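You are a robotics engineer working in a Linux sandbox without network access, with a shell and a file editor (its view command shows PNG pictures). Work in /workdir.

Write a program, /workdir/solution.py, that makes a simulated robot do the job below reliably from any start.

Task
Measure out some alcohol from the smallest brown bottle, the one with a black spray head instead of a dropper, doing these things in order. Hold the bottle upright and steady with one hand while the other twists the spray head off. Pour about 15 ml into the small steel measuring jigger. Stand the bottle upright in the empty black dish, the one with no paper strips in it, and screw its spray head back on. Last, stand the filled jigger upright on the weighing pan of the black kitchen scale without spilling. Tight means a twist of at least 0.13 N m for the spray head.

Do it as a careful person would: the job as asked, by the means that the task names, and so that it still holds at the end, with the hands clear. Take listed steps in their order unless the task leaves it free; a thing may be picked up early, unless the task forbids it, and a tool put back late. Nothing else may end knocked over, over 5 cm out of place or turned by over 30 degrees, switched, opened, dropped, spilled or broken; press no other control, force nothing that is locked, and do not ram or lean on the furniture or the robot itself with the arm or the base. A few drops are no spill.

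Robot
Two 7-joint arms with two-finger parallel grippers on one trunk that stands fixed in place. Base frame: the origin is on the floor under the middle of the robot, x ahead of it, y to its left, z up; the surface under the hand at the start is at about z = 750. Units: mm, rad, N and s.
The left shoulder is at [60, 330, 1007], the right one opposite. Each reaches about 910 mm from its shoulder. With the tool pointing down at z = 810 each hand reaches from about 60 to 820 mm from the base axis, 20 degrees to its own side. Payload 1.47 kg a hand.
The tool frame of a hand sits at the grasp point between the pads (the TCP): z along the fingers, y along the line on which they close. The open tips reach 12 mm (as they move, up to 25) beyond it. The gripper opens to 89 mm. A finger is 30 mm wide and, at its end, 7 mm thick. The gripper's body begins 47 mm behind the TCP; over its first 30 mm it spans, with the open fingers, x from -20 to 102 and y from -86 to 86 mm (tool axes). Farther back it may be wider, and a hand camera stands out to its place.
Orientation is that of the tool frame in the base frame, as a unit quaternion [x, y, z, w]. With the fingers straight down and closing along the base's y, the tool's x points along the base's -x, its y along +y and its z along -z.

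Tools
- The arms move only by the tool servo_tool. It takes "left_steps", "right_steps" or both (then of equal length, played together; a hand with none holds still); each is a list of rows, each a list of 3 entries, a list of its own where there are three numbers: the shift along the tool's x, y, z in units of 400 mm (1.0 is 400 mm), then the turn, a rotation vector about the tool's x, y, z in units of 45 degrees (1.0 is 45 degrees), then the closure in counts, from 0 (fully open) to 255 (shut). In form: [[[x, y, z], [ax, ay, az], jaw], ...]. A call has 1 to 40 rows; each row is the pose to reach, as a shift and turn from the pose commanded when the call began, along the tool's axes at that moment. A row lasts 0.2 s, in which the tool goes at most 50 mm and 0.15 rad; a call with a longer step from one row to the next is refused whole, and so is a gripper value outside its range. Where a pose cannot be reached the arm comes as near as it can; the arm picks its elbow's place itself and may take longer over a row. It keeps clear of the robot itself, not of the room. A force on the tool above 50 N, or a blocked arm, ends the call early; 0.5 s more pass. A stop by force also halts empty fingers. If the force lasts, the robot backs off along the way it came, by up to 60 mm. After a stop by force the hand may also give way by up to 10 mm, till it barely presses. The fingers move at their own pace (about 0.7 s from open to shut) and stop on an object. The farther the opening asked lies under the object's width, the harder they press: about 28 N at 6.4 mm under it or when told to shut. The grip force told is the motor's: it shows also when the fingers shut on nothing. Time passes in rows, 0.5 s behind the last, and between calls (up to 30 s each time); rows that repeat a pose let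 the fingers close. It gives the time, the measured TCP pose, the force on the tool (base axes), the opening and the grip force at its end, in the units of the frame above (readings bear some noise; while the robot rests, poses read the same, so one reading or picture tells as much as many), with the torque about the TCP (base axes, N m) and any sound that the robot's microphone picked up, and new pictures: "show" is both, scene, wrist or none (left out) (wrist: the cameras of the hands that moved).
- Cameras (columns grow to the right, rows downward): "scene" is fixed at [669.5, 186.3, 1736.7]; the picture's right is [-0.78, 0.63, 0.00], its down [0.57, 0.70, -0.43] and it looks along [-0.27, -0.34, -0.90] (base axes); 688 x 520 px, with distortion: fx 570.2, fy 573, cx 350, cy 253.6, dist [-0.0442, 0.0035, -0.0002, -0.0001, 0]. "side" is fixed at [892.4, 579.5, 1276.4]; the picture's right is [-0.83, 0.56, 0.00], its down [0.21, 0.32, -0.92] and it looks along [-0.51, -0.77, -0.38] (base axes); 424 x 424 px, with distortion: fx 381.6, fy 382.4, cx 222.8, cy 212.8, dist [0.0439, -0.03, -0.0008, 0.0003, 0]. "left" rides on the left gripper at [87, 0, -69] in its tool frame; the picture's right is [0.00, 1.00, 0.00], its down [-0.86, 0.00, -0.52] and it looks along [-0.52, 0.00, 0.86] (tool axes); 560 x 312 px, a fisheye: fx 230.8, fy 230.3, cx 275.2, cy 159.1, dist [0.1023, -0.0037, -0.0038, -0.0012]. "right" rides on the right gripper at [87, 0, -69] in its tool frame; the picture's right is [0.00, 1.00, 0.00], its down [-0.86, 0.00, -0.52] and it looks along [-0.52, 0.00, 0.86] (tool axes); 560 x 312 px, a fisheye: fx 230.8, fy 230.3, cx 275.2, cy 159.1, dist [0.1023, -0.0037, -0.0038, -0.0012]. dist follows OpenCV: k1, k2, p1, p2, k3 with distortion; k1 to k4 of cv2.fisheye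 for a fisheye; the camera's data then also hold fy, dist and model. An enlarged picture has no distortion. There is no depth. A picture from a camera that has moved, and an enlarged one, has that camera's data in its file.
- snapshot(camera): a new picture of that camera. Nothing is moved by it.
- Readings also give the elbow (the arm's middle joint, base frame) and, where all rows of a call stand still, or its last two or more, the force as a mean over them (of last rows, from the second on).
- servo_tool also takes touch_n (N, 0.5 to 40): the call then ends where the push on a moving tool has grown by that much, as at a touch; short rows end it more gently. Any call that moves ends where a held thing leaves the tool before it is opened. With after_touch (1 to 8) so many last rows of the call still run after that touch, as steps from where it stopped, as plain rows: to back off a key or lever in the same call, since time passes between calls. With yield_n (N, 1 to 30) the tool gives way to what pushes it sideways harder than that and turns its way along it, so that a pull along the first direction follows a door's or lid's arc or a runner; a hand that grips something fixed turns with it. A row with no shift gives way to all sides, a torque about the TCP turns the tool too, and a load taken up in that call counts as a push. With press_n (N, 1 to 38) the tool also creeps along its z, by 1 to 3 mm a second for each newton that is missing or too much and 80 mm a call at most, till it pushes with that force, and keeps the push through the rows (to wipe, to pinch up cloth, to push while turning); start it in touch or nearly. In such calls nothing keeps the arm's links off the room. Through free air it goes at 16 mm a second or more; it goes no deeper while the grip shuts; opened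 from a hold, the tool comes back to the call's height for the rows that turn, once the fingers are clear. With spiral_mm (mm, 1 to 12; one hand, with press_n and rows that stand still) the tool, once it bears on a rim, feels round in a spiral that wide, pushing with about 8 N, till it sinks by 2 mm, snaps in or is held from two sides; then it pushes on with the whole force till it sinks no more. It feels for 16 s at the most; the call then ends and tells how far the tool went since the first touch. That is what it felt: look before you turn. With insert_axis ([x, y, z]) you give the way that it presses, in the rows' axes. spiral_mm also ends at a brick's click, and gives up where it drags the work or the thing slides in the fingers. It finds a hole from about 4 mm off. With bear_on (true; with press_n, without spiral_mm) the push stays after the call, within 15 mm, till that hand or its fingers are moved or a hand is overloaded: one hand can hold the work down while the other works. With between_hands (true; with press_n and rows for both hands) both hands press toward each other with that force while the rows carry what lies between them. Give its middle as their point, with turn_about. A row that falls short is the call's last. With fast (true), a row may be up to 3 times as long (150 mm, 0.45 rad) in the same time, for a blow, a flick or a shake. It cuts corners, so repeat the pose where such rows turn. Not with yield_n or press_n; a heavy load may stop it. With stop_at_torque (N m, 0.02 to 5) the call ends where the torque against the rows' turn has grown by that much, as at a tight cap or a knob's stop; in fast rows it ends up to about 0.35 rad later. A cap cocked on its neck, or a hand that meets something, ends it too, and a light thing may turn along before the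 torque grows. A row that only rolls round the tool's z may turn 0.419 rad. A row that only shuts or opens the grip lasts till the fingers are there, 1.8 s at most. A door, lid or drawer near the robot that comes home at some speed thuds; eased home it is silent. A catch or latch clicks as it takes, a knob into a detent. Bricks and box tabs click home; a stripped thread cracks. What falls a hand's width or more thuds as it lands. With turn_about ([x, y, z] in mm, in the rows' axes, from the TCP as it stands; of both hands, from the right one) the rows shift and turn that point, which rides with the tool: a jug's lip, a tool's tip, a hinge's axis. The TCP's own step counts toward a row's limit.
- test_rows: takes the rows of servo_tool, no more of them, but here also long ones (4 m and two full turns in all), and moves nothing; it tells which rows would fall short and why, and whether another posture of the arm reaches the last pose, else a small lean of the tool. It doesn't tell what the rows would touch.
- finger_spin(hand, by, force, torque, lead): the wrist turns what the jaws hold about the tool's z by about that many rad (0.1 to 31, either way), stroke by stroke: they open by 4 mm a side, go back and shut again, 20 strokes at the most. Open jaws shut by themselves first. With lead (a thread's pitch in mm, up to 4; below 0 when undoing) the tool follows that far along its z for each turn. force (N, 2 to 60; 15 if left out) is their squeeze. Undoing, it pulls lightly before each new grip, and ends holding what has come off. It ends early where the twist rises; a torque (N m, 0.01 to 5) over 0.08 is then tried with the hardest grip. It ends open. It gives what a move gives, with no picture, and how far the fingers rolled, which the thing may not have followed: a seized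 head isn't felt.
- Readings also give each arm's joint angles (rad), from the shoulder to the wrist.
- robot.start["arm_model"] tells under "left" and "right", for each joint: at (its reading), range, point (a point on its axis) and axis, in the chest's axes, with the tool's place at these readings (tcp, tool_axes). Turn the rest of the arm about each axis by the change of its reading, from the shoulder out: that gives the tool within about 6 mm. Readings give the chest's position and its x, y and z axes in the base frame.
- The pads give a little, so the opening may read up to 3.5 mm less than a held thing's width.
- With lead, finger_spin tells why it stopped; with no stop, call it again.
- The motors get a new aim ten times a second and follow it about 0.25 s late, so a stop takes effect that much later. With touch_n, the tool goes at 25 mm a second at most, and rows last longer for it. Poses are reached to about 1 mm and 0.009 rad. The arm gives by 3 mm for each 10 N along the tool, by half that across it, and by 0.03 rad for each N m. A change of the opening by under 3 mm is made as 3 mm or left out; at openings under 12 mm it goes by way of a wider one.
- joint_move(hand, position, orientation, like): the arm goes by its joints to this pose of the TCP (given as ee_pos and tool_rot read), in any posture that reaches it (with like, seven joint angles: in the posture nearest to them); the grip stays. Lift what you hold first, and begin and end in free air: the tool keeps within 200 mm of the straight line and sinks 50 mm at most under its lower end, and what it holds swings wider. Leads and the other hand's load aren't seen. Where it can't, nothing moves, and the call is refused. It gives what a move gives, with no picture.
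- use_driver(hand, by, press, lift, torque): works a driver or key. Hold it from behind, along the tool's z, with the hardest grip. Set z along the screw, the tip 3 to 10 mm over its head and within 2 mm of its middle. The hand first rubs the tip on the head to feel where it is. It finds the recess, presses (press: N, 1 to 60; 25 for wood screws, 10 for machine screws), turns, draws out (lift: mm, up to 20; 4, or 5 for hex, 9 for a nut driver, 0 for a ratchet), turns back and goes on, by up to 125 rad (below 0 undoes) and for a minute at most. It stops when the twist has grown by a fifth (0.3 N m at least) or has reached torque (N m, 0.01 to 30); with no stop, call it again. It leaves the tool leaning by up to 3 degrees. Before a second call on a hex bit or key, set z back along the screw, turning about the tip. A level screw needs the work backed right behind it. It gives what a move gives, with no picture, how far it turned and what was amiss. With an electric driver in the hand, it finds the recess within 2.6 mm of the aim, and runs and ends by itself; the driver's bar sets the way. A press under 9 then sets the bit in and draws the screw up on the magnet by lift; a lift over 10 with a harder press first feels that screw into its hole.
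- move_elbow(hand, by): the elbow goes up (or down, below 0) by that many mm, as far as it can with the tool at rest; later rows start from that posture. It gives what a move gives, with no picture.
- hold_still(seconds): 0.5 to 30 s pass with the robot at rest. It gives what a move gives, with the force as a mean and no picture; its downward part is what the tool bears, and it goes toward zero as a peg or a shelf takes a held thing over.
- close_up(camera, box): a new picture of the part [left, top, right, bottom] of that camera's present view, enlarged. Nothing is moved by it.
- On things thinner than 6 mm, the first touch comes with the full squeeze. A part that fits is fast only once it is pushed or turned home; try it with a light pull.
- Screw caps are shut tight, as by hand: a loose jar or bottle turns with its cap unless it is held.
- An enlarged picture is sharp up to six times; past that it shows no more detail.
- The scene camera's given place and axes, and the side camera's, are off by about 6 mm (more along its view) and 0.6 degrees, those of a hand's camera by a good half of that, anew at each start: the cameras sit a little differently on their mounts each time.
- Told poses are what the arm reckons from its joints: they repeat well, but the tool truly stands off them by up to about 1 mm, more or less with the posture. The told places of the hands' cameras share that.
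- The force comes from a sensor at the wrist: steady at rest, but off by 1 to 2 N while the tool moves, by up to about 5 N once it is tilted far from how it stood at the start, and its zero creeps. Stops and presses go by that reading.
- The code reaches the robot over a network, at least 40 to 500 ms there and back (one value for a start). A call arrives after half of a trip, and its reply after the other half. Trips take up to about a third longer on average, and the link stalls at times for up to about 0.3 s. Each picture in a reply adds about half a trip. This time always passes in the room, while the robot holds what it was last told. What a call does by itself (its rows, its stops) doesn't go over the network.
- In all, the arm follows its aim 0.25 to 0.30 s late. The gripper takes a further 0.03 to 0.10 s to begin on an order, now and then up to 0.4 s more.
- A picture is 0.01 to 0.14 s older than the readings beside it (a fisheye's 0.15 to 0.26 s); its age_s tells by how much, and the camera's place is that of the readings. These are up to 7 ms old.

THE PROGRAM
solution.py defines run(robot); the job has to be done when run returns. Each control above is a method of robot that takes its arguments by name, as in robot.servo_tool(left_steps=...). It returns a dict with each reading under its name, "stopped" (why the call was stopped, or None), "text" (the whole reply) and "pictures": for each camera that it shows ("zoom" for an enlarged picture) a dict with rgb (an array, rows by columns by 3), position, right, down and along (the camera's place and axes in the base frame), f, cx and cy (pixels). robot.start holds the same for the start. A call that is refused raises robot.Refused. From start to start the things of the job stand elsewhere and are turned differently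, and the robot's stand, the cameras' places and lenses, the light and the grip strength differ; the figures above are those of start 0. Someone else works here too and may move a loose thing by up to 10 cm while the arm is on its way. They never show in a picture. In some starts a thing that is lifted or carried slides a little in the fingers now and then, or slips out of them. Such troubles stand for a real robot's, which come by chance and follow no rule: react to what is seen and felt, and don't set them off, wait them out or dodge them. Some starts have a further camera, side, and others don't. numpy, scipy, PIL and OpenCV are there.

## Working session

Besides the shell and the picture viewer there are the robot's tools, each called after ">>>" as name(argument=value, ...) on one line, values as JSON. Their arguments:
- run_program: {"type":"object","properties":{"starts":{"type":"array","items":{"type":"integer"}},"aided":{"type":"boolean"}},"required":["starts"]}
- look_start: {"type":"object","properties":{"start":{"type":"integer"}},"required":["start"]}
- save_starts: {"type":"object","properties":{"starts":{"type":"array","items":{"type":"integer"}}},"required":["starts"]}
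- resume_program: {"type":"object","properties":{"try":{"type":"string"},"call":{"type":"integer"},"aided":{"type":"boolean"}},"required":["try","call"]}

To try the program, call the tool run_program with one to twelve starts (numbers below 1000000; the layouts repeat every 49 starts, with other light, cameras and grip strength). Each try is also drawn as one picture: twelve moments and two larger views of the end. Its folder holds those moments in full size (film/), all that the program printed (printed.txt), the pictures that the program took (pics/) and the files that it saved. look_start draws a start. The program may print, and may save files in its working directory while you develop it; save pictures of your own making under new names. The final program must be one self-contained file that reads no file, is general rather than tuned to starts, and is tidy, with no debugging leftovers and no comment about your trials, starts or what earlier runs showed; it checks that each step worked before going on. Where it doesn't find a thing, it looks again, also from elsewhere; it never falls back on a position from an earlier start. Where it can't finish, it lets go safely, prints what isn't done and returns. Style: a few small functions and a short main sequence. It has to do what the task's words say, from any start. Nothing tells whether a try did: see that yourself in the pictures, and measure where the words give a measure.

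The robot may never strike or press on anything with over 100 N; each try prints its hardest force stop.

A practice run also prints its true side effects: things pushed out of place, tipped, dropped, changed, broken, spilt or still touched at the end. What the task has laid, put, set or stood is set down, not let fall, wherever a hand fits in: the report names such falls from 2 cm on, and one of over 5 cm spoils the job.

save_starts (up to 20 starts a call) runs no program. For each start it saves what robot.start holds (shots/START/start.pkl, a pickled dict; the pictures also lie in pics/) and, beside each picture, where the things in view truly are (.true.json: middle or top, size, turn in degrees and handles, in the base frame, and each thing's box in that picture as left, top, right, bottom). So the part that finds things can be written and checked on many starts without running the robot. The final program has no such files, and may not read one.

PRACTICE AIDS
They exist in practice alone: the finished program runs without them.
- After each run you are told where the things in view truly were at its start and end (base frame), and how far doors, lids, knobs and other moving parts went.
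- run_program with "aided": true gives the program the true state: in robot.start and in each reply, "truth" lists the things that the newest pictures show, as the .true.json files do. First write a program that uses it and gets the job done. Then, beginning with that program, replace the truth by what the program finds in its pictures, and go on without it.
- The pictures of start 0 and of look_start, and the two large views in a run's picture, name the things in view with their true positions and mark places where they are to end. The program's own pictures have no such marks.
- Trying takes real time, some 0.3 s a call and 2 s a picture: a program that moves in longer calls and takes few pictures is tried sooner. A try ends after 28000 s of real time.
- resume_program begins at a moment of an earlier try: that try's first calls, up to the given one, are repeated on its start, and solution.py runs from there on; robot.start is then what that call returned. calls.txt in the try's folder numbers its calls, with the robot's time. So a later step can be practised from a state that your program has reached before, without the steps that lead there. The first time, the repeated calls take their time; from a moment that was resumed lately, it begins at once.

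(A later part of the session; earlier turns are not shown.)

>>> run_program(starts=[40,41,42,43,44,45,46,47,48,151,152,153], aided=false)

```text
start 40: the program ran to its end; ended at 374 s after 211 calls; force stops 0; side effects: none; picture: runs/076_start40/film.png
truly, at the start (base frame, mm): spray bottle middle [725.0, -144.0, 790.0], turned -50.0 degrees; jigger middle [788.0, -92.0, 793.0], turned -82.0 degrees; empty dish middle [323.0, -147.0, 765.0], turned 173.0 degrees; kitchen scale pan top [388.0, 130.0, 768.0], turned -90.0 degrees; kitchen scale middle [370.0, 130.0, 759.0], turned -90.0 degrees; kitchen scale tare button middle [284.0, 75.0, 769.0], slid to -0.0 (shut 0.0, open 2.0); record card middle [598.0, 114.0, 751.0], turned -88.0 degrees; paper straw middle [611.0, 279.0, 756.0], turned 177.0 degrees; paper straw middle [695.0, 16.0, 754.0], turned -92.0 degrees; instruction card middle [635.0, 263.0, 752.0], turned -90.0 degrees
truly, at the end (base frame, mm): spray bottle middle [321.0, -147.0, 795.0], turned -116.0 degrees; jigger middle [385.0, 126.0, 811.0], turned -110.0 degrees; empty dish middle [323.0, -147.0, 765.0], turned 173.0 degrees; kitchen scale pan top [388.0, 130.0, 768.0], turned -90.0 degrees; used glove middle [591.0, 398.0, 764.0]; ink pad middle [560.0, 675.0, 758.0], turned -90.0 degrees; metal sheet middle [629.0, -488.0, 751.0], turned -93.0 degrees; scent menu middle [620.0, 397.0, 751.0], turned -88.0 degrees; candle jar middle [689.0, -401.0, 798.0], turned -20.0 degrees; rubber stamp middle [495.0, 785.0, 789.0], turned -90.0 degrees; metal sheet middle [633.0, 324.0, 750.0], turned -89.0 degrees; fork middle [712.0, 552.0, 757.0], turned 150.0 degrees
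truly, parts that move: kitchen scale tare button slides from 0 (shut) to 2 (open) mm: -0 at the start, -0 to -0 on the way, -0 at the end; spray button slides from 0 (shut) to 4 (open) mm: -0 at the start, -0 to -0 on the way, -0 at the end

start 41: the program ran to its end; ended at 381 s after 211 calls; force stops 0; side effects: none; picture: runs/076_start41/film.png
truly, at the start (base frame, mm): spray bottle middle [775.0, -144.0, 790.0], turned -50.0 degrees; jigger middle [773.0, 98.0, 793.0], turned -90.0 degrees; empty dish middle [453.0, -263.0, 765.0], turned -4.0 degrees; kitchen scale pan top [438.0, 130.0, 768.0], turned -90.0 degrees; kitchen scale tare button middle [334.0, 75.0, 769.0], slid to -0.0 (shut 0.0, open 2.0); kitchen scale middle [420.0, 130.0, 759.0], turned -90.0 degrees; record card middle [648.0, 114.0, 751.0], turned -88.0 degrees
truly, at the end (base frame, mm): spray bottle middle [450.0, -263.0, 795.0], turned -122.0 degrees; jigger middle [435.0, 127.0, 811.0], turned -80.0 degrees; empty dish middle [453.0, -263.0, 765.0], turned -4.0 degrees; kitchen scale pan top [438.0, 130.0, 768.0], turned -90.0 degrees; spray button middle [450.0, -263.0, 859.0], slid to -0.0 (shut 0.0, open 4.0); spray head middle [450.0, -263.0, 806.0], turned -62.0 degrees; ink pad middle [610.0, 675.0, 758.0], turned -90.0 degrees; used glove middle [641.0, 398.0, 764.0]; metal sheet middle [679.0, -488.0, 751.0], turned -93.0 degrees; rubber stamp middle [545.0, 785.0, 789.0], turned -90.0 degrees; scent menu middle [670.0, 397.0, 751.0], turned -88.0 degrees; candle jar middle [739.0, -401.0, 798.0], turned -20.0 degrees
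truly, parts that move: kitchen scale tare button slides from 0 (shut) to 2 (open) mm: -0 at the start, -0 to -0 on the way, -0 at the end; spray button slides from 0 (shut) to 4 (open) mm: -0 at the start, -0 to -0 on the way, -0 at the end

start 42: the program ran to its end; ended at 436 s after 218 calls; force stops 0; side effects: none; picture: runs/076_start42/film.png
truly, at the start (base frame, mm): spray bottle middle [725.0, -194.0, 790.0], turned -50.0 degrees; jigger middle [754.0, -84.0, 793.0], turned -78.0 degrees; empty dish middle [273.0, -381.0, 765.0], turned 58.0 degrees; kitchen scale pan top [388.0, 80.0, 768.0], turned -90.0 degrees; kitchen scale middle [370.0, 80.0, 759.0], turned -90.0 degrees; kitchen scale tare button middle [284.0, 25.0, 769.0], slid to -0.0 (shut 0.0, open 2.0); record card middle [598.0, 64.0, 751.0], turned -88.0 degrees; paper straw middle [611.0, 229.0, 756.0], turned 177.0 degrees; instruction card middle [635.0, 213.0, 752.0], turned -90.0 degrees
truly, at the end (base frame, mm): spray bottle middle [272.0, -378.0, 795.0], turned -125.0 degrees; jigger middle [385.0, 81.0, 811.0], turned -48.0 degrees; empty dish middle [273.0, -381.0, 765.0], turned 58.0 degrees; kitchen scale pan top [388.0, 80.0, 768.0], turned -90.0 degrees; spray button middle [272.0, -378.0, 859.0], slid to -0.0 (shut 0.0, open 4.0); spray head middle [272.0, -378.0, 806.0], turned -58.0 degrees; ink pad middle [560.0, 625.0, 758.0], turned -90.0 degrees; rubber stamp middle [495.0, 735.0, 789.0], turned -90.0 degrees; metal sheet middle [629.0, -538.0, 751.0], turned -93.0 degrees; used glove middle [591.0, 348.0, 764.0]; candle jar middle [689.0, -451.0, 798.0], turned -20.0 degrees; scent menu middle [620.0, 347.0, 751.0], turned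 -88.0 degrees; dial middle [520.0, 825.0, 798.0], turned to 0.0 degrees (shut 0.0, open 355.0); fork middle [712.0, 501.0, 757.0], turned 150.0 degrees; gift card middle [610.0, 745.0, 750.0], turned -86.0 degrees
truly, parts that move: kitchen scale tare button slides from 0 (shut) to 2 (open) mm: -0 at the start, -0 to -0 on the way, -0 at the end; spray button slides from 0 (shut) to 4 (open) mm: -0 at the start, -0 to -0 on the way, -0 at the end; dial turns from 0 (shut) to 355 (open) degrees: 0 at the start, 0 to 0 on the way, 0 at the end

start 43: the program ran to its end; ended at 438 s after 233 calls; force stops 0; side effects: none; picture: runs/076_start43/film.png
truly, at the start (base frame, mm): spray bottle middle [725.0, -144.0, 790.0], turned -50.0 degrees; jigger middle [919.0, 131.0, 793.0], turned -85.0 degrees; empty dish middle [281.0, -41.0, 765.0], turned 169.0 degrees; kitchen scale pan top [388.0, 130.0, 768.0], turned -90.0 degrees; kitchen scale middle [370.0, 130.0, 759.0], turned -90.0 degrees; kitchen scale tare button middle [284.0, 75.0, 769.0], slid to -0.0 (shut 0.0, open 2.0); metal sheet middle [629.0, -488.0, 751.0], turned -93.0 degrees
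truly, at the end (base frame, mm): spray bottle middle [282.0, -40.0, 795.0], turned 66.0 degrees; jigger middle [385.0, 131.0, 811.0], turned -7.0 degrees; empty dish middle [281.0, -41.0, 765.0], turned 169.0 degrees; kitchen scale pan top [388.0, 130.0, 768.0], turned -90.0 degrees; used glove middle [591.0, 398.0, 764.0]; ink pad middle [560.0, 675.0, 758.0], turned -90.0 degrees; metal sheet middle [629.0, -488.0, 751.0], turned -93.0 degrees; scent menu middle [620.0, 397.0, 751.0], turned -88.0 degrees; candle jar middle [689.0, -401.0, 798.0], turned -20.0 degrees; rubber stamp middle [495.0, 785.0, 789.0], turned -90.0 degrees; metal sheet middle [633.0, 324.0, 750.0], turned -89.0 degrees; fork middle [712.0, 551.0, 757.0], turned 150.0 degrees
truly, parts that move: kitchen scale tare button slides from 0 (shut) to 2 (open) mm: -0 at the start, -0 to -0 on the way, -0 at the end; spray button slides from 0 (shut) to 4 (open) mm: -0 at the start, -0 to -0 on the way, -0 at the end

start 44: the program ran to its end; ended at 423 s after 219 calls; force stops 0; side effects: none; picture: runs/076_start44/film.png
truly, at the start (base frame, mm): spray bottle middle [725.0, -144.0, 790.0], turned -50.0 degrees; jigger middle [723.0, 97.0, 793.0], turned -90.0 degrees; empty dish middle [252.0, -80.0, 765.0], turned 5.0 degrees; kitchen scale pan top [388.0, 130.0, 768.0], turned -90.0 degrees; kitchen scale middle [370.0, 130.0, 759.0], turned -90.0 degrees; kitchen scale tare button middle [284.0, 75.0, 769.0], slid to -0.0 (shut 0.0, open 2.0); spray button middle [725.0, -144.0, 854.0], slid to -0.0 (shut 0.0, open 4.0); record card middle [598.0, 114.0, 751.0], turned -88.0 degrees; spray head middle [725.0, -144.0, 801.0], turned -50.0 degrees
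truly, at the end (base frame, mm): spray bottle middle [259.0, -81.0, 795.0], turned -146.0 degrees; jigger middle [387.0, 128.0, 811.0], turned -127.0 degrees; empty dish middle [252.0, -80.0, 765.0], turned 5.0 degrees; kitchen scale pan top [388.0, 130.0, 768.0], turned -90.0 degrees; used glove middle [591.0, 398.0, 764.0]; ink pad middle [560.0, 675.0, 758.0], turned -90.0 degrees; metal sheet middle [629.0, -488.0, 751.0], turned -93.0 degrees; scent menu middle [620.0, 397.0, 751.0], turned -88.0 degrees; candle jar middle [689.0, -401.0, 798.0], turned -20.0 degrees; rubber stamp middle [495.0, 785.0, 789.0], turned -90.0 degrees; metal sheet middle [633.0, 324.0, 750.0], turned -89.0 degrees; fork middle [712.0, 551.0, 757.0], turned 150.0 degrees
truly, parts that move: kitchen scale tare button slides from 0 (shut) to 2 (open) mm: -0 at the start, -0 to -0 on the way, -0 at the end; spray button slides from 0 (shut) to 4 (open) mm: -0 at the start, -0 to -0 on the way, -0 at the end

start 45: the program ran to its end; ended at 411 s after 219 calls; force stops 0; side effects: none; picture: runs/076_start45/film.png
truly, at the start (base frame, mm): spray bottle middle [725.0, -144.0, 790.0], turned -50.0 degrees; jigger middle [711.0, 132.0, 793.0], turned -115.0 degrees; empty dish middle [300.0, -84.0, 765.0], turned 112.0 degrees; kitchen scale pan top [388.0, 130.0, 768.0], turned -90.0 degrees; kitchen scale middle [370.0, 130.0, 759.0], turned -90.0 degrees; kitchen scale tare button middle [284.0, 75.0, 769.0], slid to -0.0 (shut 0.0, open 2.0); spray button middle [725.0, -144.0, 854.0], slid to -0.0 (shut 0.0, open 4.0); spray head middle [725.0, -144.0, 801.0], turned -50.0 degrees; record card middle [598.0, 114.0, 751.0], turned -88.0 degrees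; paper straw middle [611.0, 279.0, 756.0], turned 177.0 degrees; candle jar middle [689.0, -401.0, 798.0], turned -20.0 degrees; scent strip middle [733.0, -299.0, 783.0], turned -120.0 degrees; instruction card middle [635.0, 263.0, 752.0], turned -90.0 degrees; scent menu middle [640.0, 270.0, 751.0], turned -91.0 degrees
truly, at the end (base frame, mm): spray bottle middle [298.0, -82.0, 795.0], turned 67.0 degrees; jigger middle [384.0, 129.0, 811.0], turned -82.0 degrees; empty dish middle [300.0, -84.0, 765.0], turned 112.0 degrees; kitchen scale pan top [388.0, 130.0, 768.0], turned -90.0 degrees; used glove middle [591.0, 398.0, 764.0]; ink pad middle [560.0, 675.0, 758.0], turned -90.0 degrees; metal sheet middle [629.0, -488.0, 751.0], turned -93.0 degrees; scent menu middle [620.0, 397.0, 751.0], turned -88.0 degrees; candle jar middle [689.0, -401.0, 798.0], turned -20.0 degrees; rubber stamp middle [495.0, 785.0, 789.0], turned -90.0 degrees; metal sheet middle [633.0, 324.0, 750.0], turned -89.0 degrees; fork middle [712.0, 551.0, 757.0], turned 150.0 degrees
truly, parts that move: kitchen scale tare button slides from 0 (shut) to 2 (open) mm: -0 at the start, -0 to -0 on the way, -0 at the end; spray button slides from 0 (shut) to 4 (open) mm: -0 at the start, -0 to -0 on the way, -0 at the end

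start 46: the program ran to its end; ended at 382 s after 209 calls; force stops 0; side effects: none; picture: runs/076_start46/film.png
truly, at the start (base frame, mm): spray bottle middle [725.0, -144.0, 790.0], turned -50.0 degrees; jigger middle [704.0, 110.0, 793.0], turned -149.0 degrees; empty dish middle [431.0, -110.0, 765.0], turned 6.0 degrees; kitchen scale pan top [388.0, 130.0, 768.0], turned -90.0 degrees; kitchen scale tare button middle [284.0, 75.0, 769.0], slid to -0.0 (shut 0.0, open 2.0); kitchen scale middle [370.0, 130.0, 759.0], turned -90.0 degrees; spray button middle [725.0, -144.0, 854.0], slid to -0.0 (shut 0.0, open 4.0); spray head middle [725.0, -144.0, 801.0], turned -50.0 degrees
truly, at the end (base frame, mm): spray bottle middle [429.0, -112.0, 795.0], turned -58.0 degrees; jigger middle [387.0, 128.0, 811.0], turned -78.0 degrees; empty dish middle [431.0, -110.0, 765.0], turned 6.0 degrees; kitchen scale pan top [388.0, 130.0, 768.0], turned -90.0 degrees; used glove middle [591.0, 398.0, 764.0]; ink pad middle [560.0, 675.0, 758.0], turned -90.0 degrees; metal sheet middle [629.0, -488.0, 751.0], turned -93.0 degrees; scent menu middle [620.0, 397.0, 751.0], turned -88.0 degrees; candle jar middle [689.0, -401.0, 798.0], turned -20.0 degrees; rubber stamp middle [495.0, 785.0, 789.0], turned -90.0 degrees; metal sheet middle [633.0, 324.0, 750.0], turned -89.0 degrees; fork middle [712.0, 551.0, 757.0], turned 150.0 degrees
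truly, parts that move: kitchen scale tare button slides from 0 (shut) to 2 (open) mm: -0 at the start, -0 to -0 on the way, -0 at the end; spray button slides from 0 (shut) to 4 (open) mm: -0 at the start, -0 to -0 on the way, -0 at the end

start 47: the program ran to its end; ended at 420 s after 219 calls; force stops 0; side effects: none; picture: runs/076_start47/film.png
truly, at the start (base frame, mm): spray bottle middle [725.0, -144.0, 790.0], turned -50.0 degrees; jigger middle [703.0, 129.0, 793.0], turned 118.0 degrees; empty dish middle [256.0, -157.0, 765.0], turned 19.0 degrees; kitchen scale pan top [388.0, 130.0, 768.0], turned -90.0 degrees; kitchen scale middle [370.0, 130.0, 759.0], turned -90.0 degrees; kitchen scale tare button middle [284.0, 75.0, 769.0], slid to -0.0 (shut 0.0, open 2.0); record card middle [598.0, 114.0, 751.0], turned -88.0 degrees
truly, at the end (base frame, mm): spray bottle middle [254.0, -159.0, 795.0], turned -160.0 degrees; jigger middle [385.0, 129.0, 811.0], turned 70.0 degrees; empty dish middle [256.0, -157.0, 765.0], turned 19.0 degrees; kitchen scale pan top [388.0, 130.0, 768.0], turned -90.0 degrees; used glove middle [591.0, 398.0, 764.0]; ink pad middle [560.0, 675.0, 758.0], turned -90.0 degrees; metal sheet middle [629.0, -488.0, 751.0], turned -93.0 degrees; scent menu middle [620.0, 397.0, 751.0], turned -88.0 degrees; candle jar middle [689.0, -401.0, 798.0], turned -20.0 degrees; rubber stamp middle [495.0, 785.0, 789.0], turned -90.0 degrees; metal sheet middle [633.0, 324.0, 750.0], turned -89.0 degrees; fork middle [712.0, 552.0, 757.0], turned 150.0 degrees
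truly, parts that move: kitchen scale tare button slides from 0 (shut) to 2 (open) mm: -0 at the start, -0 to -0 on the way, -0 at the end; spray button slides from 0 (shut) to 4 (open) mm: -0 at the start, -0 to -0 on the way, -0 at the end

start 48: the program ran to its end; ended at 250 s after 121 calls; force stops 0; side effects: spray tipped; spilled 20 ml or g; something was spilt; picture: runs/076_start48/film.png
truly, at the start (base frame, mm): spray bottle middle [725.0, -144.0, 790.0], turned -50.0 degrees; jigger middle [701.0, 116.0, 793.0], turned 154.0 degrees; empty dish middle [332.0, -99.0, 765.0], turned -115.0 degrees; kitchen scale pan top [388.0, 130.0, 768.0], turned -90.0 degrees; kitchen scale middle [370.0, 130.0, 759.0], turned -90.0 degrees; kitchen scale tare button middle [284.0, 75.0, 769.0], slid to -0.0 (shut 0.0, open 2.0); record card middle [598.0, 114.0, 751.0], turned -88.0 degrees; paper straw middle [611.0, 279.0, 756.0], turned 177.0 degrees; instruction card middle [635.0, 263.0, 752.0], turned -90.0 degrees; scent menu middle [640.0, 270.0, 751.0], turned -91.0 degrees; metal sheet middle [633.0, 324.0, 750.0], turned -89.0 degrees; used glove middle [591.0, 398.0, 764.0]; scent menu middle [620.0, 397.0, 751.0], turned -88.0 degrees; paper straw middle [695.0, 16.0, 754.0], turned -92.0 degrees; scent strip middle [732.0, 241.0, 752.0], turned 95.0 degrees
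truly, at the end (base frame, mm): spray bottle middle [571.0, -29.0, 769.0], turned -112.0 degrees; jigger middle [500.0, -59.0, 793.0], turned 174.0 degrees; empty dish middle [332.0, -99.0, 765.0], turned -115.0 degrees; kitchen scale pan top [388.0, 130.0, 768.0], turned -90.0 degrees; spray head middle [448.0, 509.0, 761.0], turned -134.0 degrees; spray button middle [409.0, 546.0, 761.0], slid to -0.0 (shut 0.0, open 4.0); used glove middle [591.0, 398.0, 764.0]; ink pad middle [560.0, 675.0, 758.0], turned -90.0 degrees; metal sheet middle [629.0, -488.0, 751.0], turned -93.0 degrees; scent menu middle [620.0, 397.0, 751.0], turned -88.0 degrees; candle jar middle [689.0, -401.0, 798.0], turned -20.0 degrees; rubber stamp middle [495.0, 785.0, 789.0], turned -90.0 degrees; metal sheet middle [633.0, 324.0, 750.0], turned -89.0 degrees; fork middle [712.0, 551.0, 757.0], turned 150.0 degrees
truly, parts that move: kitchen scale tare button slides from 0 (shut) to 2 (open) mm: -0 at the start, -0 to -0 on the way, -0 at the end; spray button slides from 0 (shut) to 4 (open) mm: -0 at the start, -0 to -0 on the way, -0 at the end
Not done: pouring and standing the bottle in the dish; screwing the spray head on; standing 15 ml on the scale (the bottle has fallen over).

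start 151: the program ran to its end; ended at 405 s after 232 calls; force stops 0; side effects: none; picture: runs/076_start151/film.png
truly, at the start (base frame, mm): spray bottle middle [725.0, -94.0, 790.0], turned -50.0 degrees; jigger middle [721.0, -33.0, 793.0], turned -88.0 degrees; empty dish middle [393.0, -8.0, 765.0], turned -30.0 degrees; kitchen scale pan top [388.0, 180.0, 768.0], turned -90.0 degrees; kitchen scale tare button middle [284.0, 125.0, 769.0], slid to -0.0 (shut 0.0, open 2.0); kitchen scale middle [370.0, 180.0, 759.0], turned -90.0 degrees; spray button middle [725.0, -94.0, 854.0], slid to -0.0 (shut 0.0, open 4.0); spray head middle [725.0, -94.0, 801.0], turned -50.0 degrees
truly, at the end (base frame, mm): spray bottle middle [394.0, -8.0, 795.0], turned 17.0 degrees; jigger middle [387.0, 175.0, 811.0], turned 23.0 degrees; empty dish middle [393.0, -8.0, 765.0], turned -30.0 degrees; kitchen scale pan top [388.0, 180.0, 768.0], turned -90.0 degrees; used glove middle [591.0, 448.0, 764.0]; scent menu middle [620.0, 447.0, 751.0], turned -88.0 degrees; metal sheet middle [629.0, -438.0, 751.0], turned -93.0 degrees; ink pad middle [560.0, 725.0, 758.0], turned -90.0 degrees; metal sheet middle [633.0, 374.0, 750.0], turned -89.0 degrees; paper straw middle [611.0, 329.0, 756.0], turned 177.0 degrees; candle jar middle [689.0, -351.0, 798.0], turned -20.0 degrees; scent menu middle [640.0, 320.0, 751.0], turned -91.0 degrees; instruction card middle [635.0, 313.0, 752.0], turned -90.0 degrees
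truly, parts that move: kitchen scale tare button slides from 0 (shut) to 2 (open) mm: -0 at the start, -0 to -0 on the way, -0 at the end; spray button slides from 0 (shut) to 4 (open) mm: -0 at the start, -0 to -0 on the way, -0 at the end

start 152: the program ran to its end; ended at 490 s after 269 calls; force stops 0; side effects: none; picture: runs/076_start152/film.png
truly, at the start (base frame, mm): spray bottle middle [725.0, -194.0, 790.0], turned -50.0 degrees; jigger middle [707.0, 58.0, 793.0], turned -25.0 degrees; empty dish middle [315.0, -119.0, 765.0], turned 42.0 degrees; kitchen scale pan top [388.0, 80.0, 768.0], turned -90.0 degrees; kitchen scale middle [370.0, 80.0, 759.0], turned -90.0 degrees; kitchen scale tare button middle [284.0, 25.0, 769.0], slid to -0.0 (shut 0.0, open 2.0); record card middle [598.0, 64.0, 751.0], turned -88.0 degrees; paper straw middle [611.0, 229.0, 756.0], turned 177.0 degrees
truly, at the end (base frame, mm): spray bottle middle [313.0, -121.0, 795.0], turned -30.0 degrees; jigger middle [386.0, 79.0, 811.0], turned 27.0 degrees; empty dish middle [315.0, -119.0, 765.0], turned 42.0 degrees; kitchen scale pan top [388.0, 80.0, 768.0], turned -90.0 degrees; ink pad middle [560.0, 625.0, 758.0], turned -90.0 degrees; rubber stamp middle [495.0, 735.0, 789.0], turned -90.0 degrees; metal sheet middle [629.0, -538.0, 751.0], turned -93.0 degrees; used glove middle [591.0, 348.0, 764.0]; candle jar middle [689.0, -451.0, 798.0], turned -20.0 degrees; scent menu middle [620.0, 347.0, 751.0], turned -88.0 degrees; dial middle [520.0, 825.0, 798.0], turned to 0.0 degrees (shut 0.0, open 355.0); fork middle [712.0, 501.0, 757.0], turned 150.0 degrees; gift card middle [610.0, 745.0, 750.0], turned -86.0 degrees
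truly, parts that move: kitchen scale tare button slides from 0 (shut) to 2 (open) mm: -0 at the start, -0 to -0 on the way, -0 at the end; spray button slides from 0 (shut) to 4 (open) mm: -0 at the start, -0 to -0 on the way, -0 at the end; dial turns from 0 (shut) to 355 (open) degrees: 0 at the start, 0 to 0 on the way, 0 at the end

start 153: the program ran to its end; ended at 419 s after 209 calls; force stops 0; side effects: none; picture: runs/076_start153/film.png
truly, at the start (base frame, mm): spray bottle middle [775.0, -144.0, 790.0], turned -50.0 degrees; jigger middle [801.0, -62.0, 793.0], turned 117.0 degrees; empty dish middle [396.0, -191.0, 765.0], turned 6.0 degrees; kitchen scale pan top [438.0, 130.0, 768.0], turned -90.0 degrees; kitchen scale tare button middle [334.0, 75.0, 769.0], slid to -0.0 (shut 0.0, open 2.0); kitchen scale middle [420.0, 130.0, 759.0], turned -90.0 degrees
truly, at the end (base frame, mm): spray bottle middle [396.0, -191.0, 795.0], turned -96.0 degrees; jigger middle [437.0, 127.0, 811.0], turned 124.0 degrees; empty dish middle [396.0, -191.0, 765.0], turned 6.0 degrees; kitchen scale pan top [438.0, 130.0, 768.0], turned -90.0 degrees; ink pad middle [610.0, 675.0, 758.0], turned -90.0 degrees; spray button middle [396.0, -191.0, 859.0], slid to -0.0 (shut 0.0, open 4.0); used glove middle [641.0, 398.0, 764.0]; metal sheet middle [679.0, -488.0, 751.0], turned -93.0 degrees; spray head middle [396.0, -191.0, 806.0], turned -35.0 degrees; rubber stamp middle [545.0, 785.0, 789.0], turned -90.0 degrees; scent menu middle [670.0, 397.0, 751.0], turned -88.0 degrees; candle jar middle [739.0, -401.0, 798.0], turned -20.0 degrees
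truly, parts that move: kitchen scale tare button slides from 0 (shut) to 2 (open) mm: -0 at the start, -0 to -0 on the way, -0 at the end; spray button slides from 0 (shut) to 4 (open) mm: -0 at the start, -0 to -0 on the way, -0 at the end
```

View /workdir/runs/076_start48/film.png

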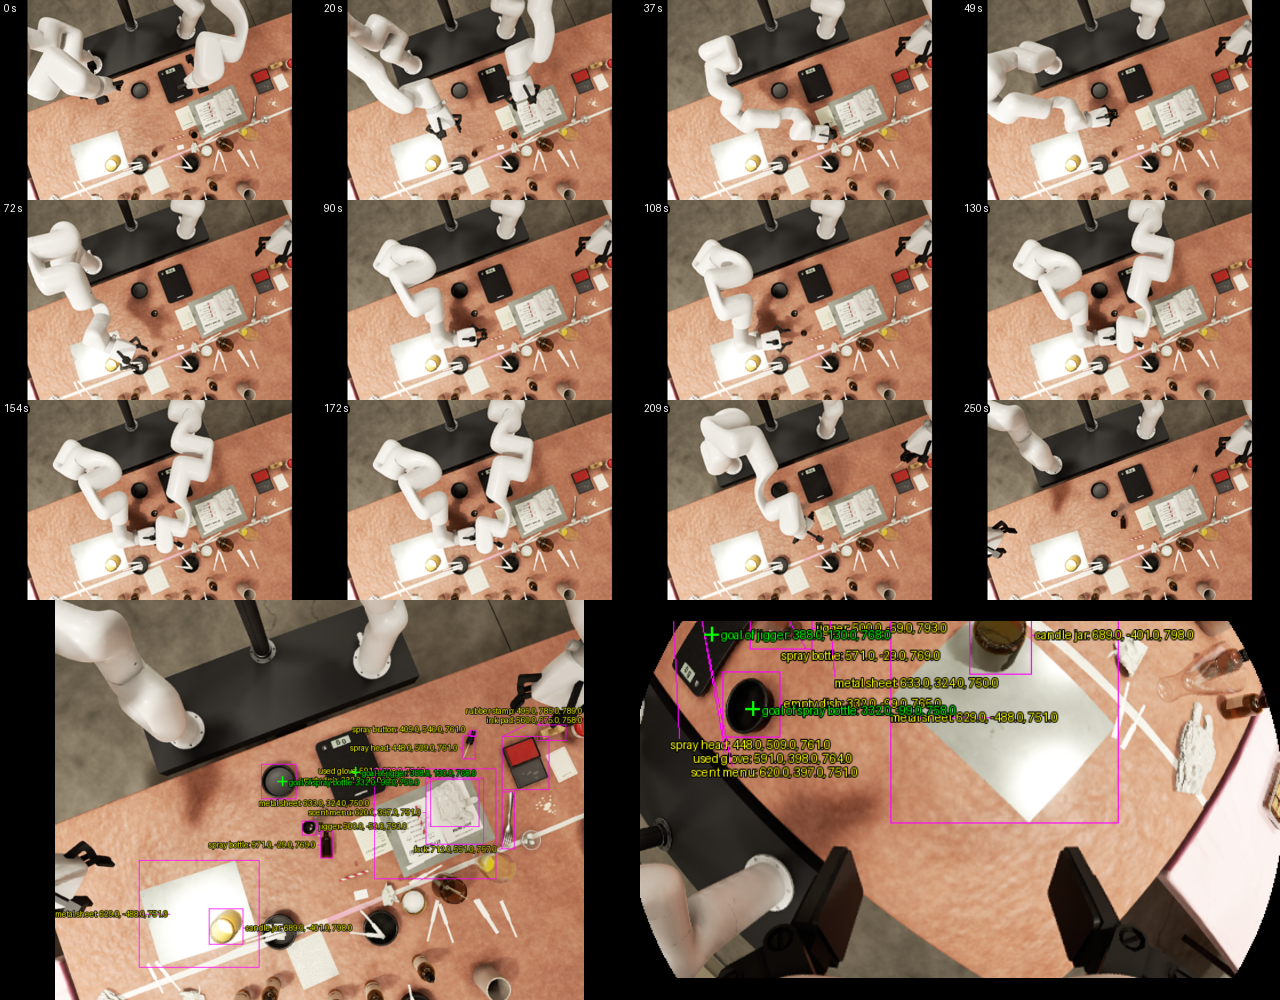

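```bash
cd /workdir && ls runs/076_start48 runs/076_start48/film && ls runs/076_start48/pics | tail -30 && tail -50 runs/076_start48/calls.txt | cut -c1-220; cat ev.py
```

```text
runs/076_start48:
calls.txt
film
film.png
pics
printed.txt
solution.py

runs/076_start48/film:
00_0s.png
01_20s.png
02_37s.png
03_49s.png
04_72s.png
05_90s.png
06_108s.png
07_130s.png
08_154s.png
09_172s.png
10_209s.png
11_250s.png
040_zoom.json
040_zoom.png
046_zoom.json
046_zoom.png
048_zoom.json
048_zoom.png
065_zoom.json
065_zoom.png
070_zoom.json
070_zoom.png
072_zoom.json
072_zoom.png
129_right.json
129_right.png
131_right.json
131_right.png
132_zoom.json
132_zoom.png
134_zoom.json
134_zoom.png
135_zoom.json
135_zoom.png
136_zoom.json
136_zoom.png
138_right.json
138_right.png
140_right.json
140_right.png
141_zoom.json
141_zoom.png
72 135.6 s servo_tool
73 138.2 s servo_tool
74 139.4 s servo_tool
75 142.1 s servo_tool
76 143.3 s servo_tool
77 145.9 s servo_tool
78 147.2 s servo_tool
79 149.8 s servo_tool
80 151.0 s servo_tool
81 153.7 s servo_tool
82 154.9 s servo_tool
83 157.5 s servo_tool
84 158.8 s servo_tool
85 161.4 s servo_tool
86 162.8 s servo_tool
87 165.5 s servo_tool
88 167.0 s servo_tool
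89 168.6 s servo_tool
90 171.2 s servo_tool
91 172.5 s servo_tool
92 175.1 s servo_tool
93 177.7 s servo_tool
94 182.3 s servo_tool
95 187.5 s joint_move
96 188.8 s move_elbow
97 192.9 s servo_tool
98 194.3 s servo_tool
99 196.9 s servo_tool
100 198.4 s servo_tool
101 200.9 s joint_move
102 201.1 s snapshot
103 202.9 s joint_move
104 203.0 s snapshot
105 209.3 s close_up
106 210.5 s close_up
107 210.8 s close_up
108 211.9 s close_up
109 215.6 s joint_move
110 215.7 s snapshot
111 216.9 s joint_move
112 217.0 s snapshot
113 223.4 s close_up
114 231.0 s servo_tool
115 237.6 s servo_tool
116 240.5 s servo_tool
117 242.0 s servo_tool
118 244.8 s servo_tool
119 246.2 s servo_tool
120 247.4 s joint_move
121 249.6 s joint_move
"""events of a run: python ev.py 44 ; also sheets the displays to v/d.png"""
import sys,re,glob,cv2,numpy as np
ims=[]
for d in sorted(glob.glob('/workdir/runs/%03d_*'%int(sys.argv[1])),key=lambda d:int(d.split('start')[1])):
    L=open(d+'/log.txt').read().splitlines(); ev=[]; n=0; pours=[]; turned=''
    for l in L:
        if l[0]!='#':
            n=l.split()[0]
            if 'held thing left' in l: ev.append(f'{n}:LOSS')
            if 'heard' in l: ev.append(f'{n}:heard')
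            if 'stopped in' in l and re.search('50 N|block|short',l): ev.append(f'{n}:'+l.split('stopped in')[1][:50])
        elif l.startswith('# pour'): pours.append(l.split()[2:])
        elif l.startswith('# turned'): turned=l.split()[2]
        elif l.startswith('# slid'):
            z=float(l.split(']')[0].split()[-1]); ev.append(f'slid({l.split()[2]},{z})')
        elif l.startswith(('# final','# FAILED')): ev.append(l[2:].split('|')[0])
        elif l.startswith('# rough') and int(n)>24: ev.append(f'{n}:search '+l.split('(')[0].split('|')[0][8:].strip())
    print(d.split('start')[1],'|',' '.join(ev),'| pour',pours[-1][0] if pours else '',[round(float(p[1]),1) for p in pours[-4:]],'turned',turned)
    im=cv2.imread(d+'/display.png')
    if im is not None:
        im=cv2.resize(im,(250,250),interpolation=cv2.INTER_AREA); cv2.putText(im,d.split('start')[1],(4,20),0,0.7,(255,255,0),2); ims.append(im)
if ims:
    ims+=[ims[0]*0]*(-len(ims)%6); cv2.imwrite('/workdir/v/d.png',np.vstack([np.hstack(ims[i:i+6]) for i in range(0,len(ims),6)]))
```

```bash
cd /workdir && cat src/z_dev.py && cat build.sh exp.sh && for s in 40 41 152; do ls runs/076_start$s/pics | tail -6 | tr '\n' ' '; echo; done
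```

```text
# ---------------------------------------------------------------- development only
np.set_printoptions(precision=1, suppress=True, linewidth=200)
LOG = open('log.txt', 'w', buffering=1)
TRUE, SAVED = {}, []
SHORT = {'spray bottle': 'bottle', 'jigger': 'jigger', 'empty dish': 'dish', 'kitchen scale': 'scale', 'spray head': 'head'}


def tidy(x):
    if isinstance(x, (list, tuple)):
        return '(' + ' '.join(tidy(y) for y in x) + ')'
    return f'{x:.2f}' if isinstance(x, (float, np.floating)) else str(x)


def note(*words, pictures=()):
    import pickle
    kind = next((w.split()[-1] for w in words if isinstance(w, str) and w.split()[-1] in TRUE), None)
    if pictures:
        SAVED.append(0)
        pickle.dump((words, dict(TRUE), [(v.picture, v.eye - v.picture['position']) for v in pictures]), open(f'view{len(SAVED):03d}.pkl', 'wb'))
    if words[0] not in ('look', 'lookout'):
        print('#', *map(tidy, words), *(['| true', TRUE[kind]] if kind else []), *([f'v{len(SAVED)}'] if pictures else []), file=LOG)


class Spy:
    def __init__(self, robot):
        self.robot, self.start, self.Refused, self.count = robot, robot.start, robot.Refused, 0
        self.truth(robot.start)

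    def truth(self, reply):
        out = ''
        for t in reply.get('truth', []):
            if t['name'] in SHORT:
                now = [int(v) for v in (*t['centre'][:2], t['foot_top_z'][0], t.get('tilt', 0), t.get('yaw', 0))]
                if TRUE.get(SHORT[t['name']]) != now:
                    out += f" {SHORT[t['name']]}{now}"
                TRUE[SHORT[t['name']]] = now
        return out

    def __getattr__(self, name):
        def call(**k):
            try:
                r = getattr(self.robot, name)(**k)
            except self.Refused as e:
                print('# refused', name, np.array(k.get('position', 0)), np.array(k.get('like', 0)), e, file=LOG)
                raise
            self.count += 1
            side = k.get('hand') or k.get('camera') or ('left' if 'left_steps' in k else 'right')
            if name == 'test_rows':
                print(self.count, None, side[0], name[:5], r['text'][:400].replace('\n', ' / '), file=LOG)
            elif name in ('snapshot', 'close_up'):
                print(self.count, r.get('t'), side[0], name[:5], self.truth(r), file=LOG)
            else:
                g = lambda key: np.array(r[f'{side}_{key}'])
                R = Rotation.from_quat(g('tool_rot')).as_matrix()
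                angles = np.degrees([np.arctan2(R[0, 1], -R[1, 1]), np.arctan2(-R[2, 2], R[2, 0])])
                odd = [key[:60] for key in r if key not in self.start and 'mean' not in key and 'allow' not in key and 'stopped in' not in key and key != 'truth']
                print(self.count, r['t'], side[0], name[:5], np.r_[g('ee_pos'), angles], 'F', g('ft_force'), 'Tz', g('wrist_torque')[2], 'w', g('opening'),
                      'q', g('joint angles'), (r['stopped'] or '')[:70], *odd, self.truth(r), file=LOG)
            return r
        return call


job = run


def run(robot):
    try:
        job(Spy(robot))
    except Failed as error:
        print('FAILED', error)
        note('FAILED', str(error))
    if 'scale' in TRUE and 'scene' in robot.start['pictures']:
        import pickle
        first = robot.start['pictures']['scene']
        row, column = View(first).project(np.array([TRUE['scale'][0] - 40, TRUE['scale'][1], 770.]))
        box = np.clip([column - 65, row - 65, column + 65, row + 65], 0, [first['rgb'].shape[1], first['rgb'].shape[0]] * 2)
        cv2.imwrite('display.png', robot.close_up(camera='scene', box=box.astype(int).tolist())['pictures']['zoom']['rgb'][..., ::-1])
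cd /workdir; cat src/[a-z]_*.py > solution.py
cd /workdir; cat src/[a-y]_*.py src/y_exp.txt body.py src/z_dev.py > solution.py
237_zoom.json 237_zoom.png 245_zoom.json 245_zoom.png 247_zoom.json 247_zoom.png 
237_zoom.json 237_zoom.png 245_zoom.json 245_zoom.png 247_zoom.json 247_zoom.png 
300_zoom.json 300_zoom.png 308_zoom.json 308_zoom.png 310_zoom.json 310_zoom.png 
```

View /workdir/runs/076_start40/film.png

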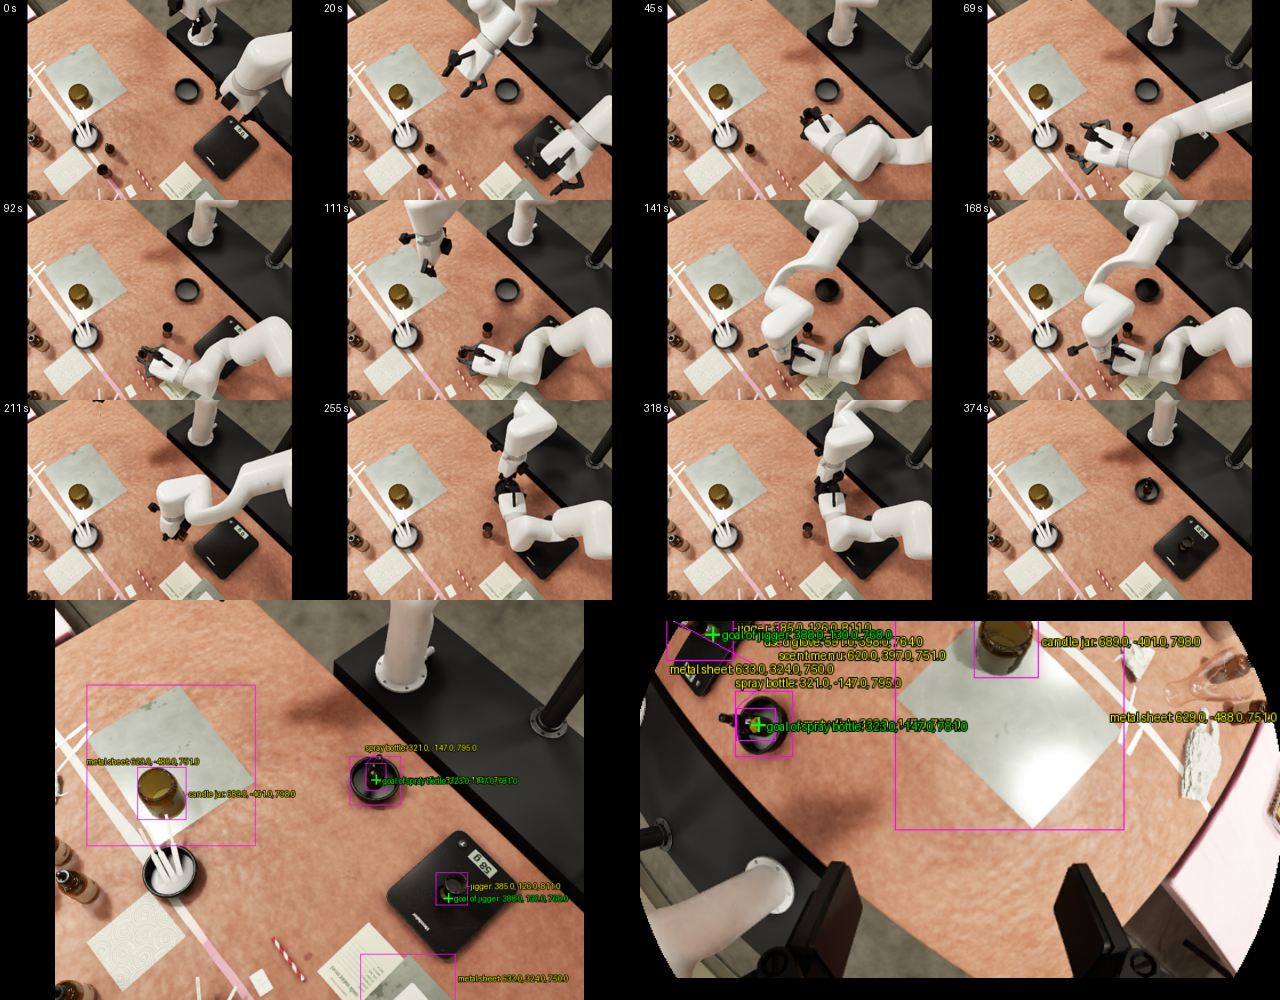

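```bash
cd /workdir && ls runs/076_start40/pics | head -8; cat runs/076_start40/pics/000_scene.json | head -c 700; python -c "
import cv2,glob
print(cv2.imread(sorted(glob.glob('runs/076_start40/film/*'))[-1]).shape)"
```

```text
000_left.json
000_left.png
000_right.json
000_right.png
000_scene.json
000_scene.png
000_side.json
000_side.png
{"position": [731.6, 157.3, 1768.5], "right": [-0.7557, 0.6549, 0.0], "down": [0.5935, 0.6848, -0.423], "along": [-0.277, -0.3196, -0.9061], "f": 672.2, "cx": 350.0, "cy": 253.6, "fy": 675.5, "dist": [-0.0442, 0.0035, -0.0002, -0.0001, 0], "model": "radial", "age_s": 0.086}(400, 640, 3)
```

```bash
cd /workdir && cat > fin.py <<'E'
"""end-state sheet of a tidy run: python fin.py 76 -> v/d.png (display and dish out of the last film frame)"""
import sys,glob,cv2,json,numpy as np
from scipy import ndimage
ims=[]
for d in sorted(glob.glob('/workdir/runs/%03d_*'%int(sys.argv[1])),key=lambda d:int(d.split('start')[1])):
    big=cv2.imread(d+'/film.png')[600:1000,:640]
    last=cv2.imread(sorted(glob.glob(d+'/film/*'))[-1])
    g=((big[...,1]>200)&(big[...,0]<90)&(big[...,2]<60)).astype(np.float32)
    k=np.zeros((13,13),np.float32); k[6]=1; k[:,6]=1
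    s=cv2.filter2D(g,-1,k-0.35*(1-k)); pts=[]
    for _ in range(2):
        r,c=np.unravel_index(s.argmax(),s.shape); pts.append((r,c)); s[max(r-12,0):r+12,max(c-12,0):c+12]=-9
    r,c=np.mean(pts,0).astype(int); h=int(max(abs(np.subtract(*pts)))/2+60)
    pad=cv2.copyMakeBorder(last,200,200,200,200,0)
    im=cv2.resize(pad[200+r-h:200+r+h,200+c-h:200+c+h],(480,480),interpolation=cv2.INTER_CUBIC)
    cv2.putText(im,d.split('start')[1],(4,24),0,0.9,(255,255,0),2); ims.append(im)
ims+=[ims[0]*0]*(-len(ims)%4); cv2.imwrite('/workdir/v/d.png',np.vstack([np.hstack(ims[i:i+4]) for i in range(0,len(ims),4)]))
E
python fin.py 76
```

```text
(no output)
```

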